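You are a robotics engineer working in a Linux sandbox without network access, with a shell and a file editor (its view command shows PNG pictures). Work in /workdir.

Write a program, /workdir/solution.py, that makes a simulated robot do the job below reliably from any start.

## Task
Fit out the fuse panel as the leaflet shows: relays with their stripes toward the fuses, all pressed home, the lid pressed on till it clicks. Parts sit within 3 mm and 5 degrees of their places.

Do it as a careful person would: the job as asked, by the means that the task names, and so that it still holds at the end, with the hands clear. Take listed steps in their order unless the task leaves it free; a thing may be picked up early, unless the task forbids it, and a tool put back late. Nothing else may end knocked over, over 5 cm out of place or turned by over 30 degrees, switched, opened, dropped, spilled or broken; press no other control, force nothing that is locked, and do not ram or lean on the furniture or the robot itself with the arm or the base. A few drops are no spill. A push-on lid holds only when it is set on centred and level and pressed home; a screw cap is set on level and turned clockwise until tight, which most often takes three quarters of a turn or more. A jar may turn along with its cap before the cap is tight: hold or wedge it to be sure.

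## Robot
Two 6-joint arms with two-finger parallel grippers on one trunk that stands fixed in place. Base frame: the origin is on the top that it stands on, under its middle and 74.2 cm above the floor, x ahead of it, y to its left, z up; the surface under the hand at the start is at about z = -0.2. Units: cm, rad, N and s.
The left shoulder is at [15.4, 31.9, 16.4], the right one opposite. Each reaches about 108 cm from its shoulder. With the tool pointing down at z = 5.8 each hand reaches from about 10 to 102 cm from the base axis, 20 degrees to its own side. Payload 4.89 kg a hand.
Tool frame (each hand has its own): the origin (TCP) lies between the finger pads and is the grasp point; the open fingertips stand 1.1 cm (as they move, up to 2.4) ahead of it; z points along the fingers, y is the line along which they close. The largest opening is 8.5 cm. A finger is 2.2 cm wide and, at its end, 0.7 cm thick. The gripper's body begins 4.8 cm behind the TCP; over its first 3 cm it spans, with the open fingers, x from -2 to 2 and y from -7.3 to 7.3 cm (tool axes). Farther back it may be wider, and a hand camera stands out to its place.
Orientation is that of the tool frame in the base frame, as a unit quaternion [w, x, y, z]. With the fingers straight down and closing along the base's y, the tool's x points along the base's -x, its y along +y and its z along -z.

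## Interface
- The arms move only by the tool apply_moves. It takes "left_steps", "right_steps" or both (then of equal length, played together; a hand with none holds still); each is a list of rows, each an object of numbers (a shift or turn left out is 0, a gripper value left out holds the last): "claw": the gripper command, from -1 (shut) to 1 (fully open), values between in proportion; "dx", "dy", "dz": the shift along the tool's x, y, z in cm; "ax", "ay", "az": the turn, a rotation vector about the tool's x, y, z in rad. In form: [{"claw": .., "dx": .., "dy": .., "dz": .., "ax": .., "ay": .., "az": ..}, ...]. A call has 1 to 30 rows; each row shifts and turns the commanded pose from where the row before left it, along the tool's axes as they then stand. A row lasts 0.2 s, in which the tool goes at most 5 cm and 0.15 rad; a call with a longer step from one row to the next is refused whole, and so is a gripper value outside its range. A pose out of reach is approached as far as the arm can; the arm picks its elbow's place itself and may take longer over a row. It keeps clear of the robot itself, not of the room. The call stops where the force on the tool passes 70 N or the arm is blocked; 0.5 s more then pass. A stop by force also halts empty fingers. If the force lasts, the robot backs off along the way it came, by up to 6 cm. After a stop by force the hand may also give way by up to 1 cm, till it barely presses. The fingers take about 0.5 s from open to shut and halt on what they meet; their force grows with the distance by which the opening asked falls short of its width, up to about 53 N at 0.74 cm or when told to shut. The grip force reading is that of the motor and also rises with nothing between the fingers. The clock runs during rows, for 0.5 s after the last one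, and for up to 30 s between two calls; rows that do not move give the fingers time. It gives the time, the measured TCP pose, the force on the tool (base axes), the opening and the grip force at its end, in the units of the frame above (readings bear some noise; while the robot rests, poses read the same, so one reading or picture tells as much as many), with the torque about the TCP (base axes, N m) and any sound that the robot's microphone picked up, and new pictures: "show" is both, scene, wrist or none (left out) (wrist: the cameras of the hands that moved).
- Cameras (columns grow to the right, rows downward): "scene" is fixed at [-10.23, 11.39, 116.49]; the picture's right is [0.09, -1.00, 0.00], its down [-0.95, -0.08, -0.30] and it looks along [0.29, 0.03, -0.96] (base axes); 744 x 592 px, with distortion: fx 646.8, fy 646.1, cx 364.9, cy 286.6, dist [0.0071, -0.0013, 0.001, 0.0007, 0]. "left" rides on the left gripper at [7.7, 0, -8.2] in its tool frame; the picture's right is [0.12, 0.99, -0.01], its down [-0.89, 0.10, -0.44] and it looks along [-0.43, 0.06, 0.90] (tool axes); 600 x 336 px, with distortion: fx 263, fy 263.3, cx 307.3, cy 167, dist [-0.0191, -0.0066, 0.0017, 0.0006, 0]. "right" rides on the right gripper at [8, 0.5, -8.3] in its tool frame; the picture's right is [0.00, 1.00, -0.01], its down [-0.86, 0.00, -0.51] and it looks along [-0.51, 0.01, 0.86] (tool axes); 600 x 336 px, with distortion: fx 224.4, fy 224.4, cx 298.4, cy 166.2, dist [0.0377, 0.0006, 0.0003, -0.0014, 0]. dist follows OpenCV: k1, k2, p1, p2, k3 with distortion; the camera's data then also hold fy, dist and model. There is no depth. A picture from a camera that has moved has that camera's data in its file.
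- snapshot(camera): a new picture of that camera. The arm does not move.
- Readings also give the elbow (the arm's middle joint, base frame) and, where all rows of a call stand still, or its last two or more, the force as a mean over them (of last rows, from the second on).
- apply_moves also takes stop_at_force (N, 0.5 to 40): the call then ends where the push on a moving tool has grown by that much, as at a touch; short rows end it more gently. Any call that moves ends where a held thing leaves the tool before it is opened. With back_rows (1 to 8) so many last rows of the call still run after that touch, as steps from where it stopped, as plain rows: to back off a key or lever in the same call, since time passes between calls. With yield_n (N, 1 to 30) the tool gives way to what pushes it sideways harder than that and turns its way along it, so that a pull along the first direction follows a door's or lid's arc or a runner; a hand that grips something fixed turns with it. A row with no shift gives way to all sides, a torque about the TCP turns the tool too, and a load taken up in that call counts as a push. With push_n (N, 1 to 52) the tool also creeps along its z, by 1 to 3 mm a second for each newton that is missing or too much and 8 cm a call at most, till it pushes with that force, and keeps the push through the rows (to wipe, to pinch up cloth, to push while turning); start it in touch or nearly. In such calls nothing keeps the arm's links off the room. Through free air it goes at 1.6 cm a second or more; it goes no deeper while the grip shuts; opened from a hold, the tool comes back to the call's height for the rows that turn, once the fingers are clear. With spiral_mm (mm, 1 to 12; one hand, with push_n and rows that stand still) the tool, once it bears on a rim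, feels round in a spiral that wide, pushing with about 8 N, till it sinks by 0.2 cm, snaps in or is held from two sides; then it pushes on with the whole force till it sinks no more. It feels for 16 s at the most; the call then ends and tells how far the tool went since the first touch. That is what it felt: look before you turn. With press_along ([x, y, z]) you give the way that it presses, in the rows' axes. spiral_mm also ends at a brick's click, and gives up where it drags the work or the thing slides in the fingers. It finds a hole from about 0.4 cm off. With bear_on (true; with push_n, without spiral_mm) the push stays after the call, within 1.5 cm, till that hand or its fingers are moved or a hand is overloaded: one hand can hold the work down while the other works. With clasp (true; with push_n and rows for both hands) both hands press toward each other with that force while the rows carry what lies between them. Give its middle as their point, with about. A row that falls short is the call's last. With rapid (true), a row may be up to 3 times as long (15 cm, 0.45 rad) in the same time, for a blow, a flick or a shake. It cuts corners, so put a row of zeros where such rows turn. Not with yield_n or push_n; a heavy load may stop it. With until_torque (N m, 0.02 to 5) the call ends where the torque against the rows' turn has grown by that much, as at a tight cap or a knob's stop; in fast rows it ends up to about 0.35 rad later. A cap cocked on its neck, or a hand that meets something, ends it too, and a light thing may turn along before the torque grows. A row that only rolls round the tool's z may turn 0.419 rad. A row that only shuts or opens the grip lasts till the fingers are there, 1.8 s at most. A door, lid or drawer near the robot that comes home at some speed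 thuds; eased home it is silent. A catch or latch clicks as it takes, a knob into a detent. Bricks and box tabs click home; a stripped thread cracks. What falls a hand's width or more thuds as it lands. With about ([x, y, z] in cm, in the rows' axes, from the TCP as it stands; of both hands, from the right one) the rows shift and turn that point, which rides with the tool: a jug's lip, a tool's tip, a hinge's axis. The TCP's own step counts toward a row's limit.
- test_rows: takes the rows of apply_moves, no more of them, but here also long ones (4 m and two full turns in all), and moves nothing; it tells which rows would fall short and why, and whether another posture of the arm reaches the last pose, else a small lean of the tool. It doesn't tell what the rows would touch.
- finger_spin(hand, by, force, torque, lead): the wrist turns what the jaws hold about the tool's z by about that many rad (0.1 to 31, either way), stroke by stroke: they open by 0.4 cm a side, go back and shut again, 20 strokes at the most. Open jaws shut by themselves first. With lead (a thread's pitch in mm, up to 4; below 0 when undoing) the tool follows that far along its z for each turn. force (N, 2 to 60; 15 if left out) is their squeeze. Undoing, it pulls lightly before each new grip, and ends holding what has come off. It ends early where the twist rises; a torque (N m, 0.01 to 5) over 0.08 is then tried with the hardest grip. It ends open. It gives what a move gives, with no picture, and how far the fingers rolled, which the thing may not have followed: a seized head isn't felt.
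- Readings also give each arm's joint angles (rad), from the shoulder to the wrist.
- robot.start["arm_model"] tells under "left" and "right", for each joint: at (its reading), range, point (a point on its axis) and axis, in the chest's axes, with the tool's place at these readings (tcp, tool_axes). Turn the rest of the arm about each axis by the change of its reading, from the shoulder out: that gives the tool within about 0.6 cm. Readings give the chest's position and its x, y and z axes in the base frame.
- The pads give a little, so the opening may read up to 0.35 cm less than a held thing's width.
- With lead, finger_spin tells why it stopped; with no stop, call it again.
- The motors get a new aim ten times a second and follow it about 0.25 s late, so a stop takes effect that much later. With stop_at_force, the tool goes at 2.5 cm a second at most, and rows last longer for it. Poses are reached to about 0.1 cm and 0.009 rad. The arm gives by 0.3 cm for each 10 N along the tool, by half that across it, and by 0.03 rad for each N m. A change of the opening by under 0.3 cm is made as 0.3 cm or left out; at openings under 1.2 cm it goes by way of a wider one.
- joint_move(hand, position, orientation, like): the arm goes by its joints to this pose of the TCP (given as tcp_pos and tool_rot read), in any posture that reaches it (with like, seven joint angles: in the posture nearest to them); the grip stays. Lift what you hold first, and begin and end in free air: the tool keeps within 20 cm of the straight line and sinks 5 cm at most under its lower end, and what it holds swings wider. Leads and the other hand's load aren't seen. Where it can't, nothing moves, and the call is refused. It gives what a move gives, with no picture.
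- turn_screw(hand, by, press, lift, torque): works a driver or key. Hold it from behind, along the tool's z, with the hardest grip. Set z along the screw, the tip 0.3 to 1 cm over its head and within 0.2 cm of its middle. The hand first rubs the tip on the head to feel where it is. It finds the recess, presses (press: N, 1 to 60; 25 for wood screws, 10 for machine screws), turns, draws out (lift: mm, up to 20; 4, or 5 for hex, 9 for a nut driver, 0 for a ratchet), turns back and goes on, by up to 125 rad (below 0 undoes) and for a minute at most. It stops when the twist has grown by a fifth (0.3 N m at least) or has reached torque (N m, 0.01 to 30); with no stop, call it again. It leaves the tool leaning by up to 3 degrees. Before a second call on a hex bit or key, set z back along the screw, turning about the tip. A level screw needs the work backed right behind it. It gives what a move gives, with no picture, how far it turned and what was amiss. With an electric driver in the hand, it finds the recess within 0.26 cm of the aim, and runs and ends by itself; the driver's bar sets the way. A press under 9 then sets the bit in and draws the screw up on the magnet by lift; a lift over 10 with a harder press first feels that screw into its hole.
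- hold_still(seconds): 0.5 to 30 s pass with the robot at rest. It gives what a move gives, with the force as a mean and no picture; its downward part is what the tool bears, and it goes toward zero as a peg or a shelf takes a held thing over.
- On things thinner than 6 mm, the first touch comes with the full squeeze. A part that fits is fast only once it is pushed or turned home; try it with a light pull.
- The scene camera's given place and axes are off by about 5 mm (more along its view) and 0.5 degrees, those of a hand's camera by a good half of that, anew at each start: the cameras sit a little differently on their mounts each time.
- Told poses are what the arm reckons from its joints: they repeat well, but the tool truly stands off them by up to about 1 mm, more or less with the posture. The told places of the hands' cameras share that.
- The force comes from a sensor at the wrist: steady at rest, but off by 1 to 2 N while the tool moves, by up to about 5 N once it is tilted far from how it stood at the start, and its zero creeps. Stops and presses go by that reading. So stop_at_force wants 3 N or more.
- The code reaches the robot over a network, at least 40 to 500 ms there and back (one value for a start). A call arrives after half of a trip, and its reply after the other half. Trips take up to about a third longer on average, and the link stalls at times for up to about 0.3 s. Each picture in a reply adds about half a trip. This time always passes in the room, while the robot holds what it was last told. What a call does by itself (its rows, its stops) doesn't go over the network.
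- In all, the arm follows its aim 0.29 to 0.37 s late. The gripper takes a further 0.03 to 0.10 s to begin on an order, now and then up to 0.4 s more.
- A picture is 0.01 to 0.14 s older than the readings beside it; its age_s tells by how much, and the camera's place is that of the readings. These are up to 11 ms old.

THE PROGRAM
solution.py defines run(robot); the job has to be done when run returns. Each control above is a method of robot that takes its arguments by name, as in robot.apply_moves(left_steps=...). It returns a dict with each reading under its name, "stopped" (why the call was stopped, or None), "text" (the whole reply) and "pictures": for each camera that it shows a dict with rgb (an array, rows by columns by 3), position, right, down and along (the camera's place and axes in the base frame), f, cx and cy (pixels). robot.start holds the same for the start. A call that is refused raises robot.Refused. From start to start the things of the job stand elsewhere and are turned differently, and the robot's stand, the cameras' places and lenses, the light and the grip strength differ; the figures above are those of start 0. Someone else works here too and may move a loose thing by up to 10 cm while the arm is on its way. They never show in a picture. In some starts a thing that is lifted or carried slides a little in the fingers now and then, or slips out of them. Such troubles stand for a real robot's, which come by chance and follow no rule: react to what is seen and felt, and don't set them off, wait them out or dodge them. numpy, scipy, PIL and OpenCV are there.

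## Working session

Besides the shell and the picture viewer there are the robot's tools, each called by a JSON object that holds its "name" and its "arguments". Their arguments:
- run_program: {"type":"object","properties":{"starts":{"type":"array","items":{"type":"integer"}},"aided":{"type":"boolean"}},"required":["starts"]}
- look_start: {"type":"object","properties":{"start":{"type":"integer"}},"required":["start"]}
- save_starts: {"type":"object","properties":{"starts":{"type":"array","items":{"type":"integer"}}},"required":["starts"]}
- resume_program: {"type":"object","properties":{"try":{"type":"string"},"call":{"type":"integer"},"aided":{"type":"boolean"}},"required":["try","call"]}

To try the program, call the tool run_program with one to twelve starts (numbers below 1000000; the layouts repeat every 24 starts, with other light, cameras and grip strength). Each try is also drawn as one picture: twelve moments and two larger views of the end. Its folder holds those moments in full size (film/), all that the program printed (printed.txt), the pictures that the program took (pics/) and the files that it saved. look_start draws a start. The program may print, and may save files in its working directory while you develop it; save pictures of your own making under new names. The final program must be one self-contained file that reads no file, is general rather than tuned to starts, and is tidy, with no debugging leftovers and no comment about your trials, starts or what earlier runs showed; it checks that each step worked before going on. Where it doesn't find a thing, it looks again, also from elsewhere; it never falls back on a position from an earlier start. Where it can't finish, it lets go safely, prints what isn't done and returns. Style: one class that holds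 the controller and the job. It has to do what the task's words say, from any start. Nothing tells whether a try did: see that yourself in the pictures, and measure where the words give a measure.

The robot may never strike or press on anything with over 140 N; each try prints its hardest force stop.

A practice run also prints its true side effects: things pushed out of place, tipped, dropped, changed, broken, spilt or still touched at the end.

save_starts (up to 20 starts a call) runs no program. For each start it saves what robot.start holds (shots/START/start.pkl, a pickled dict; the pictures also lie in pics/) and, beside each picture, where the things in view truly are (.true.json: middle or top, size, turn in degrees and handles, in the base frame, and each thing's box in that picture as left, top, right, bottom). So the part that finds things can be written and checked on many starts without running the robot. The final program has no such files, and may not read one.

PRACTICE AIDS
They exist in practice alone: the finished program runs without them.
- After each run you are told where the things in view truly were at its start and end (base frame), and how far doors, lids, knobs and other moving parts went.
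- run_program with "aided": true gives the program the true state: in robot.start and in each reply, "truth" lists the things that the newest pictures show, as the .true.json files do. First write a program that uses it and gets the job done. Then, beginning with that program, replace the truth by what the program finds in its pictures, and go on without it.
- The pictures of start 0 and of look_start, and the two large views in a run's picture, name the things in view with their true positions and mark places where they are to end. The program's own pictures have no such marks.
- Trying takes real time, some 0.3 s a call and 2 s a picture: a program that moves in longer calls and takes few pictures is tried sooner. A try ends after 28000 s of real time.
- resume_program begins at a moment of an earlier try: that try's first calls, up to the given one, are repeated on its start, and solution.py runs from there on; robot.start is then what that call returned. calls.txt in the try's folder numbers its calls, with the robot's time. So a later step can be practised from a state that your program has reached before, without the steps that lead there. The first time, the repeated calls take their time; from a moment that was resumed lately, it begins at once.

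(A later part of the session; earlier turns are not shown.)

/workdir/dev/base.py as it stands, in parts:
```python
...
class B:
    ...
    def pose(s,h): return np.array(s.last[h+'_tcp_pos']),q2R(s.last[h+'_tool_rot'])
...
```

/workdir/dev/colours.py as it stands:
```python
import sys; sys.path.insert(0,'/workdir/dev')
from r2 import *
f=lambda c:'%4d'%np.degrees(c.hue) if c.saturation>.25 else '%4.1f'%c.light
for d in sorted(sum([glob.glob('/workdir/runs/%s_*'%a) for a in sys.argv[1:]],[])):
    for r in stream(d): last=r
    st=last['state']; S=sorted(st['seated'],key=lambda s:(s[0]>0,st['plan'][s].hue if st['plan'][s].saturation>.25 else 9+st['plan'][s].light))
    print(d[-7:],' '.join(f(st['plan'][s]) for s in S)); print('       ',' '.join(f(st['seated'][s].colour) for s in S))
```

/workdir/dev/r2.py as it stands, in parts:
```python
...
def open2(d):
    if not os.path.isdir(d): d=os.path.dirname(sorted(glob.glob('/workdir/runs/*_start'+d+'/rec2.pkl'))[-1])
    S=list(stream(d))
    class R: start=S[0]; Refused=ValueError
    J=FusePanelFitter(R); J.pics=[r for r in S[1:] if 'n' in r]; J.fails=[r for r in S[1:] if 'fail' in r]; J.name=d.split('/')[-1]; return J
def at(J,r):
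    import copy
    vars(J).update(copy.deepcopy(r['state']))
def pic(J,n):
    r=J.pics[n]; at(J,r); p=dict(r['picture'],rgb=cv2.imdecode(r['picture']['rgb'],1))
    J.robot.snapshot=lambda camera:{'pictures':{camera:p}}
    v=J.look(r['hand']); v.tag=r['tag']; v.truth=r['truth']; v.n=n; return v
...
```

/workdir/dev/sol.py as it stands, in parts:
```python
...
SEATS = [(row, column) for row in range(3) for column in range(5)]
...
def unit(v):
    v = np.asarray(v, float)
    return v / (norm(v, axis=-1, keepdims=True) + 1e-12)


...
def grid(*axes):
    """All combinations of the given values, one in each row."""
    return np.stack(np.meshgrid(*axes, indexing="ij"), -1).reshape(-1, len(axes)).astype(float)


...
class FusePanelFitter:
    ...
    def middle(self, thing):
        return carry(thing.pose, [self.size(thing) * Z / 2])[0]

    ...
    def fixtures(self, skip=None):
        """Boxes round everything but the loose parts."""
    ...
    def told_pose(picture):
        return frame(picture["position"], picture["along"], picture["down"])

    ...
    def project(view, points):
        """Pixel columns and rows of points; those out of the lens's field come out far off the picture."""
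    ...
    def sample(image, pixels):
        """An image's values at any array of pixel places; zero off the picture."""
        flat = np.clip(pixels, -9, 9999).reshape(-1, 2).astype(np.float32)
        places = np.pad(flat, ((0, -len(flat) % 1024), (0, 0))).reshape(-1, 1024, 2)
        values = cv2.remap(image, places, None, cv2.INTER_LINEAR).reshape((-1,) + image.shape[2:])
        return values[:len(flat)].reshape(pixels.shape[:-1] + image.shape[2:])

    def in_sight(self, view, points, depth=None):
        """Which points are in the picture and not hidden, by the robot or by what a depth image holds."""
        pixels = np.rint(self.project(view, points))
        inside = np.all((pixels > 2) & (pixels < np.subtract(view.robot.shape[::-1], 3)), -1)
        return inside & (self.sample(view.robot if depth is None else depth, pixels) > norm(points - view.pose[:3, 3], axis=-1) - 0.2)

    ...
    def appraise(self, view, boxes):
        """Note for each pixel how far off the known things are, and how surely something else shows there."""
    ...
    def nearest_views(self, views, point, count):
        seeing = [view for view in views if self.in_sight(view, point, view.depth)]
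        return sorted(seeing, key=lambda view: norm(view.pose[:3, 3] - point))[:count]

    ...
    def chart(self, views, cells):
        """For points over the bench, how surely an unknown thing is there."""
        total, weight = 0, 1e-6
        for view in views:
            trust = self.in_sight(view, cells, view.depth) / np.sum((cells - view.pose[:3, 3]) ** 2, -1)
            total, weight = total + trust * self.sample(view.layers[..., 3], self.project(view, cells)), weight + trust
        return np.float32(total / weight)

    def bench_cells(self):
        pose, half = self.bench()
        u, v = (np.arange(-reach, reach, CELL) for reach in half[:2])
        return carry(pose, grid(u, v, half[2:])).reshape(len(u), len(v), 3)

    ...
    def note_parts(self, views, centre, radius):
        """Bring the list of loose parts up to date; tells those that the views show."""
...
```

{"name": "run_program", "arguments": {"starts": [52,53,54,55,57,59,60,63,64,66]}}

```text
start 52: the program ran to its end; ended at 1489 s after 740 calls; force stops 3, the hardest at 87 N; side effects: none; picture: runs/022_start52/film.png
truly, at the start (base frame, cm): blade fuse middle [6.1, 16.9, -0.1], turned 159.0 degrees; blade fuse middle [15.9, 14.3, -0.1], turned 8.0 degrees; blade fuse middle [38.3, -18.3, -0.1], turned 149.0 degrees; blade fuse middle [41.6, 13.9, -0.1], turned 151.0 degrees; blade fuse middle [11.8, -8.7, -0.1], turned 98.0 degrees; blade fuse middle [40.9, 0.5, -0.1], turned 173.0 degrees; blade fuse middle [47.8, 0.6, -0.1], turned 10.0 degrees; blade fuse middle [12.2, 21.2, -0.1], turned 99.0 degrees; cube relay middle [36.9, -39.6, 0.8], turned -103.0 degrees; cube relay middle [25.2, -18.3, 0.8], turned -73.0 degrees; cube relay middle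 [49.9, -22.5, 0.8], turned 130.0 degrees; cube relay middle [42.4, -8.5, 0.8], turned -40.0 degrees; panel lid middle [52.7, -41.6, 2.7], turned 40.0 degrees; fuse panel leaflet middle [64.2, 12.0, 12.8], turned -80.0 degrees; relay holder middle [29.0, -34.2, 0.4], turned -81.0 degrees
truly, at the end (base frame, cm): blade fuse middle [28.9, -8.5, 3.7], turned 99.0 degrees; blade fuse middle [24.6, -5.5, 3.7], turned 99.0 degrees; blade fuse middle [23.5, 1.5, 3.7], turned 99.0 degrees; blade fuse middle [27.8, -1.4, 3.7], turned 99.0 degrees; blade fuse middle [25.7, -12.7, 3.7], turned 99.0 degrees; blade fuse middle [29.4, -12.1, 3.7], turned 99.0 degrees; blade fuse middle [24.1, -2.0, 3.7], turned 99.0 degrees; blade fuse middle [28.4, -5.0, 3.7], turned 99.0 degrees; blade fuse middle [27.3, 2.2, 3.7], turned 99.0 degrees; blade fuse middle [25.1, -9.1, 3.7], turned -81.0 degrees; cube relay middle [33.2, -7.8, 4.0], turned -81.0 degrees; cube relay middle [31.5, 2.8, 4.1], turned -82.0 degrees; cube relay middle [32.1, -0.8, 4.0], turned -81.0 degrees; cube relay middle [32.6, -4.3, 4.0], turned -81.0 degrees; cube relay middle [33.7, -11.5, 4.0], turned -81.0 degrees; panel lid middle [28.7, -4.9, 5.2], turned 99.0 degrees
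The panel is fitted out and its lid is on.
sim 1488 real 1116 pics 152

start 53: the program ran to its end; ended at 1356 s after 701 calls; force stops 1, the hardest at 78 N; side effects: none; picture: runs/022_start53/film.png
truly, at the start (base frame, cm): blade fuse middle [24.7, 44.2, -0.4], turned -23.0 degrees; blade fuse middle [45.0, -2.3, -0.4], turned -141.0 degrees; blade fuse middle [30.5, 46.8, -0.4], turned 44.0 degrees; blade fuse middle [21.2, 31.2, -0.4], turned 39.0 degrees; blade fuse middle [51.3, 16.3, -0.4], turned -82.0 degrees; blade fuse middle [44.3, 20.8, -0.4], turned 149.0 degrees; blade fuse middle [21.3, 13.0, -0.4], turned 177.0 degrees; blade fuse middle [28.1, 17.1, -0.4], turned 1.0 degrees; blade fuse middle [43.7, 12.8, -0.4], turned 13.0 degrees; blade fuse middle [50.1, 30.6, -0.4], turned 14.0 degrees; cube relay middle [12.7, -0.7, 0.5], turned -27.0 degrees; cube relay middle [16.8, -12.9, 0.5], turned -155.0 degrees; cube relay middle [27.8, -44.6, 0.5], turned -95.0 degrees; cube relay middle [18.8, -6.5, 0.5], turned 30.0 degrees; cube relay middle [38.6, -32.0, 0.5], turned -73.0 degrees; panel lid middle [51.6, -31.2, 2.5], turned 91.0 degrees
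truly, at the end (base frame, cm): blade fuse middle [26.7, 0.6, 3.6], turned 91.0 degrees; blade fuse middle [30.7, -3.2, 3.5], turned 91.0 degrees; blade fuse middle [26.6, 8.0, 3.5], turned 91.0 degrees; blade fuse middle [26.8, -6.9, 3.5], turned 91.0 degrees; blade fuse middle [30.6, 4.3, 3.5], turned 91.0 degrees; blade fuse middle [26.7, 4.3, 3.6], turned 91.0 degrees; blade fuse middle [30.8, -6.9, 3.5], turned 91.0 degrees; blade fuse middle [30.7, 0.6, 3.6], turned 91.0 degrees; blade fuse middle [30.5, 8.1, 3.5], turned 91.0 degrees; blade fuse middle [26.8, -3.2, 3.5], turned 91.0 degrees; cube relay middle [35.3, -3.1, 3.9], turned -89.0 degrees; cube relay middle [35.1, 8.2, 3.9], turned -89.0 degrees; cube relay middle [35.1, 4.4, 3.9], turned -89.0 degrees; cube relay middle [35.3, -6.9, 3.9], turned -89.0 degrees; cube relay middle [35.2, 0.7, 3.8], turned -89.0 degrees; panel lid middle [31.0, 0.6, 5.1], turned 91.0 degrees
The panel is fitted out and its lid is on.
sim 1356 real 1034 pics 152

start 54: the program ran to its end; ended at 1583 s after 836 calls; force stops 6, the hardest at 92 N; side effects: none; picture: runs/022_start54/film.png
truly, at the start (base frame, cm): blade fuse middle [45.9, 3.5, -0.4], turned 125.0 degrees; blade fuse middle [41.6, 29.2, -0.4], turned 9.0 degrees; blade fuse middle [29.5, 15.7, -0.4], turned -9.0 degrees; blade fuse middle [37.2, 26.1, -0.4], turned -167.0 degrees; blade fuse middle [44.6, 11.6, -0.4], turned -176.0 degrees; blade fuse middle [20.3, 15.6, -0.4], turned -152.0 degrees; blade fuse middle [39.6, 18.4, -0.4], turned 38.0 degrees; cube relay middle [16.6, 1.4, 0.5], turned 172.0 degrees; cube relay middle [46.5, -9.0, 0.5], turned -34.0 degrees; cube relay middle [37.9, -11.5, 0.5],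 turned -36.0 degrees; cube relay middle [35.3, -18.7, 0.5], turned 110.0 degrees; panel lid middle [55.9, -26.5, 2.4], turned -157.0 degrees; fuse panel leaflet middle [60.2, 7.3, 12.2], turned -86.0 degrees; fuse holder middle [25.4, 33.5, 0.1], turned -94.0 degrees; relay holder middle [29.1, -28.6, 0.1], turned -85.0 degrees
truly, at the end (base frame, cm): blade fuse middle [30.3, -3.1, 3.4], turned 95.0 degrees; blade fuse middle [26.1, 0.2, 3.5], turned -85.0 degrees; blade fuse middle [26.8, -7.1, 3.4], turned -85.0 degrees; blade fuse middle [29.6, 4.2, 3.4], turned 95.0 degrees; blade fuse middle [25.4, 7.6, 3.4], turned -85.0 degrees; blade fuse middle [30.6, -6.8, 3.4], turned -85.0 degrees; blade fuse middle [25.7, 3.9, 3.4], turned -85.0 degrees; blade fuse middle [30.0, 0.6, 3.4], turned 95.0 degrees; blade fuse middle [29.3, 8.0, 3.4], turned 95.0 degrees; blade fuse middle [26.4, -3.5, 3.5], turned 95.0 degrees; cube relay middle [34.7, -2.7, 3.8], turned -85.0 degrees; cube relay middle [33.7, 8.3, 3.8], turned -85.0 degrees; cube relay middle [34.1, 4.7, 3.7], turned -84.0 degrees; cube relay middle [34.4, 1.0, 3.7], turned -84.0 degrees; cube relay middle [35.1, -6.4, 3.8], turned -85.0 degrees; panel lid middle [30.3, 0.6, 5.0], turned -84.0 degrees
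fit_seat[(0, 1)]: the jaws did not close on the relay
The panel is fitted out and its lid is on.
sim 1582 real 1176 pics 160

start 55: the program ran to its end; ended at 1397 s after 738 calls; force stops 0; side effects: none; picture: runs/022_start55/film.png
truly, at the start (base frame, cm): 
truly, at the end (base frame, cm): blade fuse middle [22.9, -3.2, 4.2], turned 84.0 degrees; blade fuse middle [19.6, 0.7, 4.2], turned 84.0 degrees; blade fuse middle [18.8, -6.3, 4.2], turned -96.0 degrees; blade fuse middle [23.7, 3.9, 4.2], turned -96.0 degrees; blade fuse middle [20.3, 7.9, 4.2], turned 84.0 degrees; blade fuse middle [19.9, 4.3, 4.1], turned 84.0 degrees; blade fuse middle [22.6, -6.7, 4.2], turned 84.0 degrees; blade fuse middle [23.3, 0.4, 4.2], turned 84.0 degrees; blade fuse middle [19.2, -2.8, 4.2], turned 84.0 degrees; blade fuse middle [24.0, 7.5, 4.2], turned -96.0 degrees; cube relay middle [28.3, 7.1, 4.4], turned -96.0 degrees; cube relay middle [27.3, -3.6, 4.4], turned -96.0 degrees; cube relay middle [28.0, 3.5, 4.4], turned -96.0 degrees; cube relay middle [27.6, -0.1, 4.4], turned -95.0 degrees; cube relay middle [26.9, -7.2, 4.4], turned -96.0 degrees; panel lid middle [23.7, 0.3, 5.6], turned 84.0 degrees
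The panel is fitted out and its lid is on.
sim 1397 real 1122 pics 152

start 57: the program ran to its end; ended at 1324 s after 637 calls; force stops 0; side effects: none; picture: runs/022_start57/film.png
truly, at the start (base frame, cm): blade fuse middle [12.1, 21.5, 0.4], turned -41.0 degrees; blade fuse middle [44.7, 20.9, 0.4], turned -76.0 degrees; blade fuse middle [37.0, 12.6, 0.4], turned -50.0 degrees; blade fuse middle [20.4, 32.0, 0.4], turned 108.0 degrees; blade fuse middle [54.6, 24.0, 0.4], turned 84.0 degrees; blade fuse middle [33.0, 45.7, 0.4], turned -22.0 degrees; blade fuse middle [43.4, 7.4, 0.4], turned -21.0 degrees; blade fuse middle [52.0, 15.4, 0.4], turned 19.0 degrees; blade fuse middle [52.0, 29.6, 0.4], turned 10.0 degrees; blade fuse middle [15.8, 3.3, 0.4], turned -142.0 degrees; cube relay middle [5.3, -24.2, 1.3], turned 103.0 degrees; cube relay middle [51.5, -5.6, 1.3], turned -132.0 degrees; cube relay middle [35.9, -46.3, 1.3], turned 111.0 degrees; cube relay middle [48.1, 0.0, 1.3], turned -12.0 degrees; cube relay middle [13.8, -14.2, 1.3], turned -171.0 degrees; panel lid middle [45.5, -28.0, 3.1], turned 169.0 degrees
truly, at the end (base frame, cm): blade fuse middle [30.8, -3.1, 4.1], turned -93.0 degrees; blade fuse middle [27.3, 0.6, 4.2], turned -93.0 degrees; blade fuse middle [26.9, -6.4, 4.1], turned -93.0 degrees; blade fuse middle [31.2, 3.9, 4.1], turned 87.0 degrees; blade fuse middle [27.7, 7.7, 4.1], turned 87.0 degrees; blade fuse middle [27.5, 4.1, 4.1], turned -93.0 degrees; blade fuse middle [30.7, -6.7, 4.1], turned -93.0 degrees; blade fuse middle [31.0, 0.4, 4.2], turned 87.0 degrees; blade fuse middle [27.1, -2.9, 4.1], turned 87.0 degrees; blade fuse middle [31.4, 7.5, 4.1], turned 87.0 degrees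; cube relay middle [35.2, -3.3, 4.5], turned -93.0 degrees; cube relay middle [35.7, 7.2, 4.5], turned -93.0 degrees; cube relay middle [35.4, 3.8, 4.5], turned -93.0 degrees; cube relay middle [35.3, 0.3, 4.4], turned -93.0 degrees; cube relay middle [35.0, -6.8, 4.4], turned -93.0 degrees; panel lid middle [31.4, 0.4, 5.6], turned -93.0 degrees
The panel is fitted out and its lid is on.
sim 1323 real 992 pics 152

start 59: the program ran to its end; ended at 1579 s after 752 calls; force stops 2, the hardest at 75 N; side effects: none; picture: runs/022_start59/film.png
truly, at the start (base frame, cm): blade fuse middle [49.7, 31.8, 0.3], turned -44.0 degrees; blade fuse middle [47.6, 41.6, 0.3], turned 15.0 degrees; blade fuse middle [42.2, 27.4, 0.3], turned 158.0 degrees; blade fuse middle [51.5, 14.2, 0.3], turned -112.0 degrees; blade fuse middle [42.2, -3.1, 0.3], turned -149.0 degrees; blade fuse middle [28.3, 23.1, 0.3], turned -151.0 degrees; blade fuse middle [42.1, 9.1, 0.3], turned 174.0 degrees; blade fuse middle [17.2, 30.7, 0.3], turned 28.0 degrees; blade fuse middle [52.1, 20.7, 0.3], turned -105.0 degrees; blade fuse middle [25.1, 30.0, 0.3], turned -23.0 degrees; cube relay middle [14.9, -16.1, 1.2], turned -115.0 degrees; cube relay middle [18.8, -2.8, 1.2], turned 91.0 degrees; cube relay middle [8.0, -25.1, 1.2], turned 106.0 degrees; cube relay middle [19.3, 7.5, 1.2], turned -40.0 degrees; cube relay middle [25.0, -38.4, 1.2], turned 144.0 degrees; panel lid middle [44.6, -24.2, 3.1], turned 152.0 degrees
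truly, at the end (base frame, cm): blade fuse middle [30.4, 4.7, 4.1], turned -95.0 degrees; blade fuse middle [27.0, 8.5, 4.1], turned -95.0 degrees; blade fuse middle [27.5, 15.6, 4.1], turned 85.0 degrees; blade fuse middle [31.0, 11.7, 4.1], turned 85.0 degrees; blade fuse middle [26.4, 1.5, 4.2], turned 85.0 degrees; blade fuse middle [30.1, 1.1, 4.1], turned -95.0 degrees; blade fuse middle [27.2, 12.0, 4.1], turned 85.0 degrees; blade fuse middle [30.7, 8.2, 4.1], turned -95.0 degrees; blade fuse middle [26.7, 5.0, 4.1], turned -95.0 degrees; blade fuse middle [31.3, 15.3, 4.1], turned 85.0 degrees; cube relay middle [34.7, 4.3, 4.4], turned -95.0 degrees; cube relay middle [35.6, 14.9, 4.4], turned -95.0 degrees; cube relay middle [35.3, 11.4, 4.4], turned -94.0 degrees; cube relay middle [35.0, 7.9, 4.4], turned -95.0 degrees; cube relay middle [34.4, 0.8, 4.4], turned -94.0 degrees; panel lid middle [31.1, 8.2, 5.6], turned 85.0 degrees
fit_seat[(1, 0)]: the jaws did not close on the fuse
The panel is fitted out and its lid is on.
sim 1578 real 1167 pics 160

start 60: the program ran to its end; ended at 1496 s after 708 calls; force stops 0; side effects: none; picture: runs/022_start60/film.png
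truly, at the start (base frame, cm): blade fuse middle [42.0, 2.2, -0.5], turned -55.0 degrees; blade fuse middle [8.9, 18.3, -0.5], turned 63.0 degrees; blade fuse middle [45.7, 11.8, -0.5], turned -143.0 degrees; blade fuse middle [28.4, 12.4, -0.5], turned 89.0 degrees; blade fuse middle [45.4, -5.0, -0.5], turned -53.0 degrees; blade fuse middle [16.9, 15.6, -0.5], turned -129.0 degrees; blade fuse middle [16.1, 31.7, -0.5], turned 122.0 degrees; blade fuse middle [23.0, 14.8, -0.5], turned 10.0 degrees; blade fuse middle [48.3, 18.3, -0.5], turned 67.0 degrees; blade fuse middle [20.0, 8.2, -0.5], turned 9.0 degrees; cube relay middle [11.5, -20.0, 0.4], turned -120.0 degrees; cube relay middle [15.5, -27.3, 0.4], turned 166.0 degrees; cube relay middle [33.2, -14.9, 0.4], turned -35.0 degrees; cube relay middle [18.8, -10.8, 0.4], turned 20.0 degrees; cube relay middle [1.8, -20.5, 0.4], turned -34.0 degrees; panel lid middle [39.1, -28.7, 2.2], turned 161.0 degrees
truly, at the end (base frame, cm): blade fuse middle [25.2, -0.8, 3.3], turned -93.0 degrees; blade fuse middle [28.7, -4.6, 3.2], turned 87.0 degrees; blade fuse middle [24.8, -7.9, 3.2], turned 87.0 degrees; blade fuse middle [29.2, 2.5, 3.3], turned 87.0 degrees; blade fuse middle [25.7, 6.3, 3.3], turned 87.0 degrees; blade fuse middle [25.4, 2.8, 3.2], turned 87.0 degrees; blade fuse middle [28.5, -8.1, 3.2], turned 87.0 degrees; blade fuse middle [29.0, -1.0, 3.2], turned 87.0 degrees; blade fuse middle [29.4, 6.0, 3.2], turned 87.0 degrees; blade fuse middle [25.0, -4.4, 3.2], turned 87.0 degrees; cube relay middle [33.0, -4.8, 3.5], turned -93.0 degrees; cube relay middle [33.6, 5.8, 3.5], turned -93.0 degrees; cube relay middle [33.4, 2.2, 3.5], turned -93.0 degrees; cube relay middle [33.2,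 -1.2, 3.6], turned -94.0 degrees; cube relay middle [32.8, -8.4, 3.5], turned -93.0 degrees; panel lid middle [29.3, -1.0, 4.7], turned 86.0 degrees
fit_seat[(1, 4)]: the jaws did not close on the fuse
The panel is fitted out and its lid is on.
sim 1496 real 1150 pics 165

start 63: the program ran to its end; ended at 1585 s after 782 calls; force stops 0; side effects: none; picture: runs/022_start63/film.png
truly, at the start (base frame, cm): blade fuse middle [31.7, 8.5, -0.1], turned 99.0 degrees; blade fuse middle [39.8, 21.4, -0.1], turned -106.0 degrees; blade fuse middle [32.4, 40.0, -0.1], turned -69.0 degrees; blade fuse middle [17.5, -8.6, -0.1], turned -155.0 degrees; blade fuse middle [17.9, -2.9, -0.1], turned 52.0 degrees; blade fuse middle [11.3, 15.8, -0.1], turned 49.0 degrees; blade fuse middle [23.5, 6.6, -0.1], turned 145.0 degrees; blade fuse middle [43.6, 1.9, -0.1], turned 62.0 degrees; blade fuse middle [23.0, 43.1, -0.1], turned 123.0 degrees; cube relay middle [40.3, -19.6, 0.8], turned -44.0 degrees; cube relay middle [33.6, -30.1, 0.8], turned -66.0 degrees; cube relay middle [42.6, -8.9, 0.8], turned -4.0 degrees; cube relay middle [15.3, -20.3, 0.8], turned 36.0 degrees; panel lid middle [52.0, -40.8, 2.6], turned -90.0 degrees; fuse panel leaflet middle [58.4, -1.7, 12.4], turned -89.0 degrees
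truly, at the end (base frame, cm): blade fuse middle [25.3, -5.9, 3.6], turned -86.0 degrees; blade fuse middle [29.2, -9.2, 3.6], turned 94.0 degrees; blade fuse middle [25.8, -12.9, 3.6], turned 94.0 degrees; blade fuse middle [24.8, 1.2, 3.7], turned 94.0 degrees; blade fuse middle [28.7, -2.1, 3.6], turned 94.0 degrees; blade fuse middle [25.0, -2.4, 3.6], turned 94.0 degrees; blade fuse middle [29.4, -12.7, 3.6], turned 94.0 degrees; blade fuse middle [28.9, -5.6, 3.6], turned -86.0 degrees; blade fuse middle [28.5, 1.3, 3.6], turned 94.0 degrees; blade fuse middle [25.5, -9.4, 3.6], turned 94.0 degrees; cube relay middle [32.7, 1.6, 4.0], turned -86.0 degrees; cube relay middle [33.4, -8.9, 3.9], turned -86.0 degrees; cube relay middle [33.0, -1.9, 3.9], turned -86.0 degrees; cube relay middle [33.7, -12.4, 3.9], turned -86.0 degrees; cube relay middle [33.2, -5.4, 3.9], turned -86.0 degrees; panel lid middle [29.3, -5.6, 5.0], turned -86.0 degrees
fit_lid[]: the lid slipped out of the fingers
The panel is fitted out and its lid is on.
sim 1585 real 1195 pics 168

start 64: the program ran to its end; ended at 3533 s after 1545 calls; force stops 0; side effects: none; picture: runs/022_start64/film.png
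truly, at the start (base frame, cm): blade fuse middle [35.6, 14.2, 0.3], turned 175.0 degrees; blade fuse middle [37.3, 34.4, 0.3], turned -33.0 degrees; blade fuse middle [19.0, 22.0, 0.3], turned -59.0 degrees; blade fuse middle [41.7, 39.9, 0.3], turned -149.0 degrees; blade fuse middle [5.1, 24.8, 0.3], turned -40.0 degrees; blade fuse middle [9.5, 18.3, 0.3], turned -41.0 degrees; blade fuse middle [32.3, 25.2, 0.3], turned 36.0 degrees; blade fuse middle [32.4, 6.4, 0.3], turned -131.0 degrees; blade fuse middle [46.6, 33.6, 0.3], turned 46.0 degrees; cube relay middle [21.2, -9.6, 1.2], turned -121.0 degrees; cube relay middle [27.1, -14.9, 1.2], turned 89.0 degrees; cube relay middle [31.1, -0.9, 1.2], turned 120.0 degrees; cube relay middle [15.2, -8.7, 1.2], turned -164.0 degrees; panel lid middle [30.1, -33.8, 3.1], turned -83.0 degrees; fuse panel leaflet middle [54.9, 0.0, 14.1], turned -102.0 degrees; fuse holder middle [26.1, 33.2, 0.8], turned -101.0 degrees
truly, at the end (base frame, cm): blade fuse middle [18.2, 1.9, 4.2], turned 79.0 degrees; blade fuse middle [15.1, 6.3, 4.2], turned -101.0 degrees; blade fuse middle [19.6, 9.1, 4.2], turned 79.0 degrees; blade fuse middle [16.5, 13.5, 4.1], turned 79.0 degrees; blade fuse middle [37.0, -0.7, 0.3], turned -49.0 degrees; blade fuse middle [17.5, -1.6, 4.2], turned -101.0 degrees; blade fuse middle [15.8, 9.9, 4.2], turned 79.0 degrees; blade fuse middle [18.9, 5.6, 4.2], turned -101.0 degrees; blade fuse middle [14.4, 2.7, 4.1], turned -101.0 degrees; blade fuse middle [20.3, 12.7, 4.2], turned 79.0 degrees; cube relay middle [22.5, 1.1, 4.4], turned -101.0 degrees; cube relay middle [24.6, 11.8, 4.5], turned -101.0 degrees; cube relay middle [23.9, 8.4, 4.5], turned -101.0 degrees; cube relay middle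 [23.2, 4.7, 4.5], turned -101.0 degrees; cube relay middle [21.8, -2.5, 4.5], turned -101.0 degrees; panel lid middle [30.1, -33.8, 3.1], turned -83.0 degrees
fit_seat[(0, 0)]: the part is not to be found
fit_seat[(0, 0)]: the part is not to be found
fit_seat[(0, 0)]: the part is not to be found
fit_seat[(0, 0)]: the part is not to be found
fit_seat[(0, 3)]: the part is not to be found
fit_seat[(0, 3)]: the part is not to be found
fit_seat[(0, 3)]: the part is not to be found
fit_seat[(0, 3)]: the part is not to be found
fit_seat[(0, 0)]: the part is not to be found
fit_seat[(0, 0)]: the part is not to be found
fit_seat[(0, 0)]: the part is not to be found
fit_seat[(0, 0)]: the part is not to be found
fit_seat[(0, 3)]: the part is not to be found
fit_seat[(0, 3)]: the part is not to be found
fit_seat[(0, 3)]: the part is not to be found
fit_seat[(0, 3)]: the part is not to be found
fit_seat[(0, 0)]: the part is not to be found
fit_seat[(2, 2)]: the jaws did not close on the fuse
fit_seat[(2, 4)]: the left hand cannot bring the fuse to its place
fit_seat[(2, 4)]: the right hand cannot bring the fuse to its place
fit_seat[(2, 4)]: the left hand cannot bring the fuse to its place
fit_seat[(2, 4)]: the right hand cannot bring the fuse to its place
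fit_seat[(2, 4)]: the left hand cannot bring the fuse to its place
fit_seat[(2, 4)]: the right hand cannot bring the fuse to its place
fit_seat[(2, 4)]: the right hand cannot bring the fuse to its place
fit_seat[(2, 4)]: the left hand cannot bring the fuse to its place
fit_seat[(2, 4)]: the right hand cannot bring the fuse to its place
fit_seat[(2, 4)]: the left hand cannot bring the fuse to its place
fit_seat[(2, 4)]: the right hand cannot bring the fuse to its place
fit_seat[(2, 4)]: the left hand cannot bring the fuse to its place
Not done: the fuse in row 3, place 5; the lid
sim 3532 real 2588 pics 460

start 66: the program ran to its end; ended at 1341 s after 672 calls; force stops 0; side effects: none; picture: runs/022_start66/film.png
truly, at the start (base frame, cm): blade fuse middle [18.1, 27.9, 0.3], turned 15.0 degrees; blade fuse middle [51.6, 4.5, 0.3], turned -148.0 degrees; blade fuse middle [19.5, 2.1, 0.3], turned 82.0 degrees; blade fuse middle [43.6, 16.4, 0.3], turned 54.0 degrees; blade fuse middle [49.1, 51.4, 0.3], turned -36.0 degrees; blade fuse middle [49.7, 21.7, 0.3], turned -62.0 degrees; blade fuse middle [20.2, 15.8, 0.3], turned -56.0 degrees; blade fuse middle [48.3, 30.8, 0.3], turned 109.0 degrees; blade fuse middle [28.2, 35.9, 0.3], turned 138.0 degrees; blade fuse middle [29.8, 21.4, 0.3], turned 72.0 degrees; cube relay middle [39.9, -29.6, 1.1], turned 56.0 degrees; cube relay middle [33.1, -10.7, 1.1], turned 53.0 degrees; cube relay middle [41.3, -21.4, 1.1], turned -92.0 degrees; cube relay middle [5.5, -23.4, 1.1], turned 131.0 degrees; cube relay middle [31.8, -19.7, 1.1], turned -9.0 degrees; panel lid middle [44.5, -7.9, 3.0], turned -101.0 degrees
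truly, at the end (base frame, cm): blade fuse middle [29.4, 2.3, 4.0], turned 80.0 degrees; blade fuse middle [26.4, 6.4, 4.0], turned -100.0 degrees; blade fuse middle [27.7, 13.4, 4.0], turned 80.0 degrees; blade fuse middle [30.7, 9.2, 4.0], turned 80.0 degrees; blade fuse middle [25.1, -0.6, 4.0], turned -100.0 degrees; blade fuse middle [27.0, 9.9, 4.0], turned -100.0 degrees; blade fuse middle [28.8, -1.2, 4.0], turned -100.0 degrees; blade fuse middle [30.1, 5.8, 4.0], turned -100.0 degrees; blade fuse middle [31.3, 12.7, 4.0], turned 80.0 degrees; blade fuse middle [25.8, 2.9, 4.0], turned 80.0 degrees; cube relay middle [35.6, 11.9, 4.3], turned -100.0 degrees; cube relay middle [33.6, 1.5, 4.3], turned -100.0 degrees; cube relay middle [34.9, 8.5, 4.3], turned -101.0 degrees; cube relay middle [34.3, 5.1, 4.4], turned -100.0 degrees; cube relay middle [33.0, -2.0, 4.3], turned -101.0 degrees; panel lid middle [30.4, 5.7, 5.5], turned -101.0 degrees
fit_seat[(0, 1)]: the relay slipped out of the fingers
fit_seat[(2, 2)]: the fingers met something on the way down
The panel is fitted out and its lid is on.
sim 1340 real 1038 pics 161
```

```bash
cd /workdir; sed -n 1,30p runs/022_start64/log.txt | cut -c1-200; python3 dev/colours.py 022
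```

```text
   0    0 get_bearings  call 0 pic 0
  27   20  calibrate right pics[2, 3, 4, 5] -> None
  52   38  calibrate left pics[7, 8, 9, 10] -> None
  57   42  survey  call 27 pic 12
 105   98   note_parts pics[12, 13, 14, 15, 16, 17, 18, 19, 20, 21, 22, 23] [19.25  5.47  3.74] 99 -> [fuse[47.  33.3  0.3] q0.74 h-135, fuse[32.   6.8  0.3] q0.88 h-133, fuse[19.  42.1  0.3] q0.81 h1
 105   98 fit_seat (0, 0) call 52 pic 24
 105   98  survey  call 52 pic 24
 166  150   note_parts pics[24, 25, 26, 27, 28, 29, 30, 31, 32, 33, 34, 35] [19.25  5.47  3.74] 99 -> [fuse[47.  33.3  0.3] q0.83 h-133, fuse[32.8 24.6  0.3] q0.83 h4, fuse[32.   6.8  0.3] q0.87 h-133
 166  151  !! fit_seat the part is not to be found call 80 pic 36
 166  151 fit_seat (0, 0) call 80 pic 36
 166  151  survey  call 80 pic 36
 231  209   note_parts pics[36, 37, 38, 39, 40, 41, 42, 43, 44, 45, 46, 47] [19.25  5.47  3.74] 99 -> [fuse[47.  33.3  0.3] q0.79 h-135, fuse[32.   6.8  0.3] q0.86 h-133, fuse[32.8 24.6  0.3] q0.81 h4
 231  209  !! fit_seat the part is not to be found call 106 pic 48
 231  209 fit_seat (0, 0) call 106 pic 48
 231  209  survey  call 106 pic 48
 295  260   note_parts pics[48, 49, 50, 51, 52, 53, 54, 55, 56, 57, 58, 59] [19.25  5.47  3.74] 99 -> [fuse[47.  33.3  0.3] q0.80 h-135, fuse[32.   6.8  0.3] q0.86 h-133, fuse[32.8 24.7  0.3] q0.80 h4
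 295  260  !! fit_seat the part is not to be found call 134 pic 60
 295  260 fit_seat (0, 0) call 134 pic 60
 295  260  survey  call 134 pic 60
 357  312   note_parts pics[60, 61, 62, 63, 64, 65, 66, 67, 68, 69, 70, 71] [19.25  5.47  3.74] 99 -> [fuse[47.  33.3  0.3] q0.74 h-135, fuse[32.8 24.7  0.3] q0.83 h4, fuse[32.   6.8  0.3] q0.86 h-133
 357  312  !! fit_seat the part is not to be found call 160 pic 72
 357  312 fit_seat (0, 1) call 160 pic 72
 375  323  note_parts pics[72, 73] [ 27.11 -15.42   1.24] 8 -> [relay[ 27.  -15.4   1.2] q0.76 h-102]
 375  324  plan_grasp relay[ 27.  -15.4   1.2] q0.76 h-102 -> right c0.5 o4.5
 375  324  pick_up relay[ 27.  -15.4   1.2] q0.76 h-102 right c0.5 o4.5 call 164 pic 74
 389  332  hand_over right call 170 pic 75
 389  332   plan_meeting right -> c3.4 [ 26. -16.  12.]
 402  344   measure_grip right pics[75, 76] [ 0. -0. -0.] [0. 0. 0.]
 402  344   plan_meeting right -> c-8.3 [ 26. -16.  12.]
 416  356   measure_grip left pics[77, 78] [ 0.01 -0.    0.06] [0.   0.02 0.  ]
start52 -102  0.2  0.2  0.5  0.5 -145 -145   -8   10   10   40   40  122  122  122
        -107  0.4  0.4  0.7  0.8 -140 -140   -8    7    8   43   43  127  126  128
start53  -94  0.3  0.3  0.6  0.6 -141 -140    3   20   20   46   46  130  131  131
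        -106  0.2  0.2  0.5  0.5 -136 -136    1   15   21   51   50  134  129  135
start54  -97  0.2  0.2  0.5  0.5 -142 -140    1   19   19   45   46  128  130  130
        -100  0.2  0.2  0.5  0.6 -142 -141   -9    9   14   43   42  125  127  124
start55  -95  0.1  0.1  0.5  0.5 -134 -133    8   25   25   50   50  142  143  143
         -99  0.1  0.3  0.6  0.7 -135 -136    0   16   21   51   52  144  145  144
start57  -91  0.2  0.3  0.5  0.6 -137 -136    8   26   26   50   50  138  138  139
         -98  0.2  0.2  0.6  0.5 -140 -139   -7   11   15   45   44  129  129  129
start59  -96  0.2  0.2  0.5  0.5 -135 -134    6   22   23   49   50  138  139  140
        -103  0.2  0.2  0.7  0.6 -142 -141  -13   10    4   40   39  123  129  131
start60 -100  0.2  0.2  0.5  0.6 -143 -143   -4   11   11   41   41  126  126  126
        -101  0.2  0.3  0.7  0.8 -133 -132    6   23   24   52   52  140  143  141
start63  -94  0.2  0.2  0.6  0.6 -140 -139    3   20   20   47   47  130  131  132
        -105  0.1  0.3  0.5  0.6 -137 -140   -8   12   12   44   44  125  126  125
start64 -100  0.2  0.3  0.5  0.6 -143 -142   -2   14   15   42   44  124  126
        -102  0.1  0.1  0.4  0.5 -135 -134    7   23   20   52   52  138  139
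start66  -97  0.2  0.2  0.5  0.6 -140 -139    0   16   17   44   45  128  129  129
         -99  0.2  0.2  0.6  0.8 -135 -133    0   21   17   47   50  136  136  143
```

```bash
cd /workdir; python3 - <<'E'
import sys,time; sys.path.insert(0,'/workdir/dev')
from r2 import *
np.set_printoptions(precision=2,suppress=True,linewidth=200)
J=open2('64'); at(J,J.pics[24]); print(J.white,J.wood)
for p in J.parts: print(p.kind,J.middle(p),'q%.2f h%d s%.2f L%.2f'%(p.quality,np.degrees(p.colour.hue),p.colour.saturation,p.colour.light))
print([ '%.2f/%.2f'%(J.plan[s].light,J.plan[s].saturation) for s in SEATS[:5]]); print({k:J.middle(v) for k,v in J.large.items()})
V=[pic(J,n) for n in range(12,24)]; at(J,J.pics[24])
for v in V: J.appraise(v,J.fixtures())
for pt in [(21.4,-9.2,1),(31.3,-1.3,1),(15.6,-8.6,1)]:
    pt=np.array(pt,float); print(pt,[v.n for v in J.nearest_views(V,pt,4)],J.chart(V,pt+grid((-1,0,1),(-1,0,1),[0])))
E
grep -n "pick_up relay" runs/022_start64/log.txt | cut -c1-130
```

```text
{'right': array([1.02, 0.99, 0.99], dtype=float32), 'left': array([0.97, 1.03, 0.99], dtype=float32)} {'left': array([ 5.14,  0.14, -0.24], dtype=float32), 'right': array([ 4.82,  0.11, -0.21], dtype=float32)}
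fuse [47.02 33.32  0.32] q0.74 h-135 s0.71 L-0.27
fuse [32.    6.81  0.32] q0.88 h-133 s0.69 L-0.23
fuse [19.03 42.08  0.32] q0.81 h141 s0.49 L-0.21
fuse [32.78 24.63  0.32] q0.81 h3 s0.76 L-0.46
fuse [41.4  40.42  0.32] q0.80 h136 s0.61 L-0.35
fuse [18.4  21.75  0.32] q0.86 h137 s0.61 L-0.38
fuse [ 4.69 24.37  0.32] q0.85 h23 s0.78 L-0.32
fuse [36.92 33.85  0.32] q0.81 h51 s0.75 L0.02
fuse [35.65 14.86  0.32] q0.84 h52 s0.74 L0.06
fuse [ 9.09 17.81  0.32] q0.79 h20 s0.57 L0.03
relay [ 27.11 -15.39   1.24] q0.76 h-103 s0.49 L-0.12
relay [31.45 -1.37  1.24] q0.66 h-141 s0.11 L0.13
relay [15.68 -8.6   1.24] q0.77 h-142 s0.13 L0.23
relay [21.42 -9.18  1.24] q0.80 h-139 s0.04 L0.64
['0.52/0.06', '0.03/0.41', '0.22/0.02', '0.58/0.05', '0.26/0.02']
{'lid': array([ 30.26, -33.87,   5.47]), 'fuse holder': array([26.08, 33.3 ,  0.86]), 'relay holder': array([  5.97, -20.57,   0.86])}
[21.4 -9.2  1. ] [19, 17, 22, 18] [0.8  0.88 0.99 0.9  1.   1.   0.85 0.99 0.75]
[31.3 -1.3  1. ] [19, 17, 18, 13] [0.79 1.   0.32 1.   1.   0.67 1.   1.   1.  ]
[15.6 -8.6  1. ] [19, 22, 18, 17] [0.39 0.97 1.   1.   1.   1.   1.   1.   1.  ]
25: 375  324  pick_up relay[ 27.  -15.4   1.2] q0.76 h-102 right c0.5 o4.5 call 164 pic 74
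41: 458  387  pick_up relay[31.4 -1.3  1.2] q0.69 L0.08 left c0.8 o4.5 call 199 pic 82
73: 808  637  pick_up relay[15.7 -8.6  1.2] q0.66 L0.12 right c0.6 o4.5 call 351 pic 141
129:1540 1195  pick_up relay[ -1.7 -35.6   1.2] q0.67 L0.40 left c2.9 o4.5 call 668 pic 273
145:1650 1276  pick_up relay[21.4 -9.2  1.2] q0.71 L0.53 left c0.7 o4.5 call 711 pic 281
```

```bash
cd /workdir; cat > dev/cover.py <<'E'
import sys,time; sys.path.insert(0,'/workdir/dev')
from r2 import *
np.set_printoptions(precision=2,suppress=True,linewidth=200)
ims=[]
for s in sys.argv[1:]:
    J=open2(s); N=[r['n'] for r in J.pics if r['tag']==('get_bearings','survey')]
    V=[pic(J,n) for n in N]; at(J,J.pics[N[-1]+1])
    for v in V: J.appraise(v,J.fixtures())
    C=J.bench_cells()+0.8*Z; W=np.array([J.in_sight(v,C,v.depth)/np.sum((C-v.pose[:3,3])**2,-1) for v in V])
    col=np.array([J.sample(v.picture['rgb'],J.project(v,C)) for v in V]); im=np.take_along_axis(col,W.argmax(0)[None,...,None],0)[0][...,::-1].copy()
    im[W.max(0)<1/50**2]//=2; im[W.max(0)==0]=(0,0,255)
    ims.append(cv2.resize(im.transpose(1,0,2)[::-1],None,fx=2.5,fy=2.5))
    if s=='64':
        pt=np.array((-1.7,-35.6,1.2)); print([(v.n,round(norm(v.pose[:3,3]-pt))) for v in J.nearest_views(V,pt,9)],J.chart(V,pt+grid((-1,0,1),(-1,0,1),[0])))
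cv2.imwrite('/workdir/tmp/a.png',np.hstack(ims))
E
python3 dev/cover.py 64 60
```

```text
[(17, 40), (22, 43), (18, 45)] [1.   0.37 0.   1.   0.27 0.   0.   0.   0.  ]
```

View /workdir/tmp/a.png

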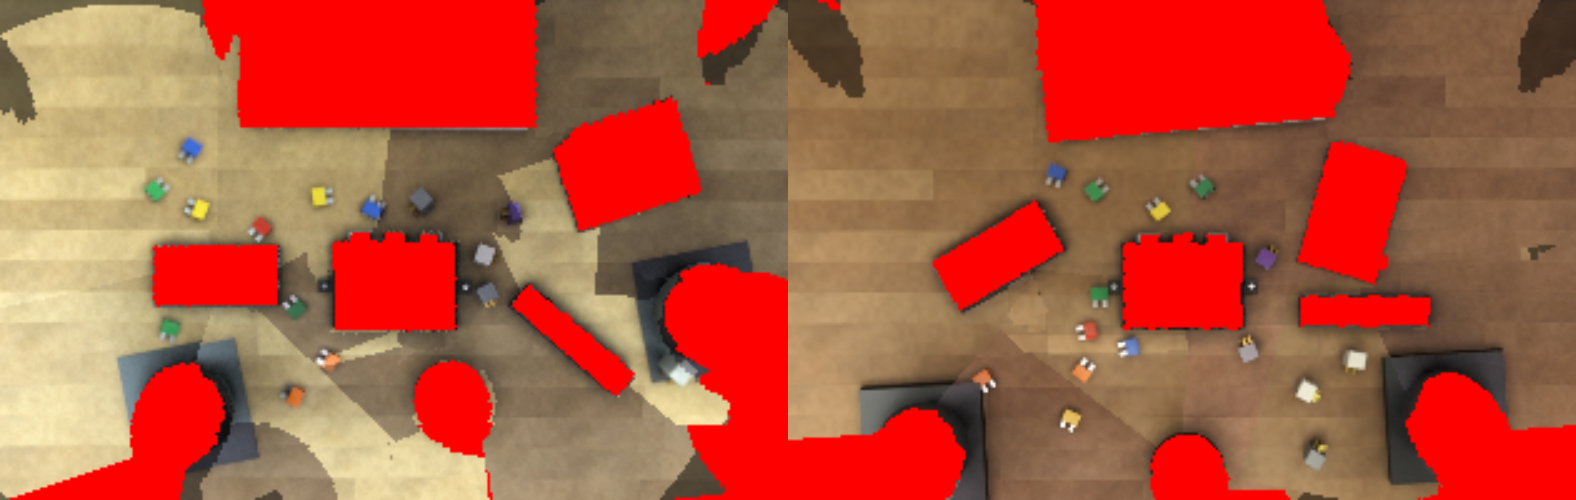

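```bash
cd /workdir; cat > dev/t_peaks.py <<'E'
import sys,time; sys.path.insert(0,'/workdir/dev')
from r2 import *
np.set_printoptions(precision=1,suppress=True,linewidth=200)
for s in sys.argv[1:]:
    s,_,k=s.partition(':'); k=int(k or 0)
    J=open2(s); N=[r['n'] for r in J.pics if r['tag'][-1]=='survey'][12*k:12*k+12]
    V=[pic(J,n) for n in N]; at(J,J.pics[N[-1]+1]); f=J.fit_part; out=[]
    def g(views,point):
        p=f(views,point)
        if not p or p.quality<0.6: out.append('%s %s'%(point,p and '%s %.2f'%(p.kind,p.quality)))
        return p
    J.fit_part=g; J.parts=[]; P=J.note_parts(V,J.panel[:3,3],99); print(s,len(P),'minq %.2f'%min(p.quality for p in P),out)
E
python3 dev/t_peaks.py 64 64:1 64:2 60 52 53 54 55
```

```text
64 14 minq 0.66 ['[ -2.6 -37.5   0.8] None']
64 14 minq 0.65 ['[ -2.6 -37.5   0.8] None']
64 14 minq 0.70 ['[ -2.5 -37.1   0.8] None']
60 15 minq 0.66 ['[11.7 50.3  0.8] relay 0.36', '[ 33.8 -32.    4.4] relay 0.25', '[23.9 -4.2  3.6] relay 0.36', '[24.6  6.2  3.6] relay 0.36', '[28.2  6.4  3.6] relay 0.49', '[23.7 -7.3  3.6] relay 0.40']
52 15 minq 0.70 ['[22.5  1.6  4.1] relay 0.36', '[24.1 -9.1  4.1] relay 0.36']
53 15 minq 0.62 ['[57.2 -5.4  0. ] relay 0.41']
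54 15 minq 0.67 ['[28.   7.8  3.8] relay 0.47', '[28.4  4.2  3.8] relay 0.32']
55 15 minq 0.68 []
```

```bash
cd /workdir; cat > dev/t_mast.py <<'E'
import sys,time; sys.path.insert(0,'/workdir/dev')
from r2 import *
np.set_printoptions(precision=1,suppress=True,linewidth=200)
J=open2(sys.argv[1]); pt=np.array([4,0,10.]); C=[]
for r in J.pics:
    p=r['picture']; v=Item(picture=p,pose=J.told_pose(p)); c=J.project(v,pt); d=v.pose[:3,3]-pt
    if 70<c[0]<530 and 40<c[1]<230 and norm(d)<36 and r['n']>11: C.append((norm(d),r['n'],unit(d)))
C.sort(key=lambda c:c[0]); S=[]
for c in C:
    if all(norm(c[2]-s[2])>.35 for s in S): S.append(c)
ims=[]
for d,n,u in S[:8]:
    v=pic(J,n); c=J.project(v,pt); k=d/12; M=np.float32([[k,0,200-k*c[0]],[0,k,200-k*c[1]]]); im=cv2.warpAffine(np.uint8(255*(v.picture['rgb'][...,::-1]/255)**.6),M,(400,400),flags=cv2.INTER_CUBIC)
    for x in range(0,11,2):
        q=J.project(v,np.array([x,0,11.]))*k+M[:,2]; cv2.circle(im,tuple(map(int,q)),2,(0,255,255),-1)
    cv2.putText(im,'%d %s'%(n,v.pose[:3,3].round()),(5,20),0,.5,(0,255,0),1); ims.append(im)
ims+=[0*ims[0]]*(-len(ims)%4); cv2.imwrite('/workdir/tmp/a.png',np.vstack([np.hstack(ims[i:i+4]) for i in range(0,len(ims),4)]))
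E
python3 dev/t_mast.py 64
```

```text
(no output)
```

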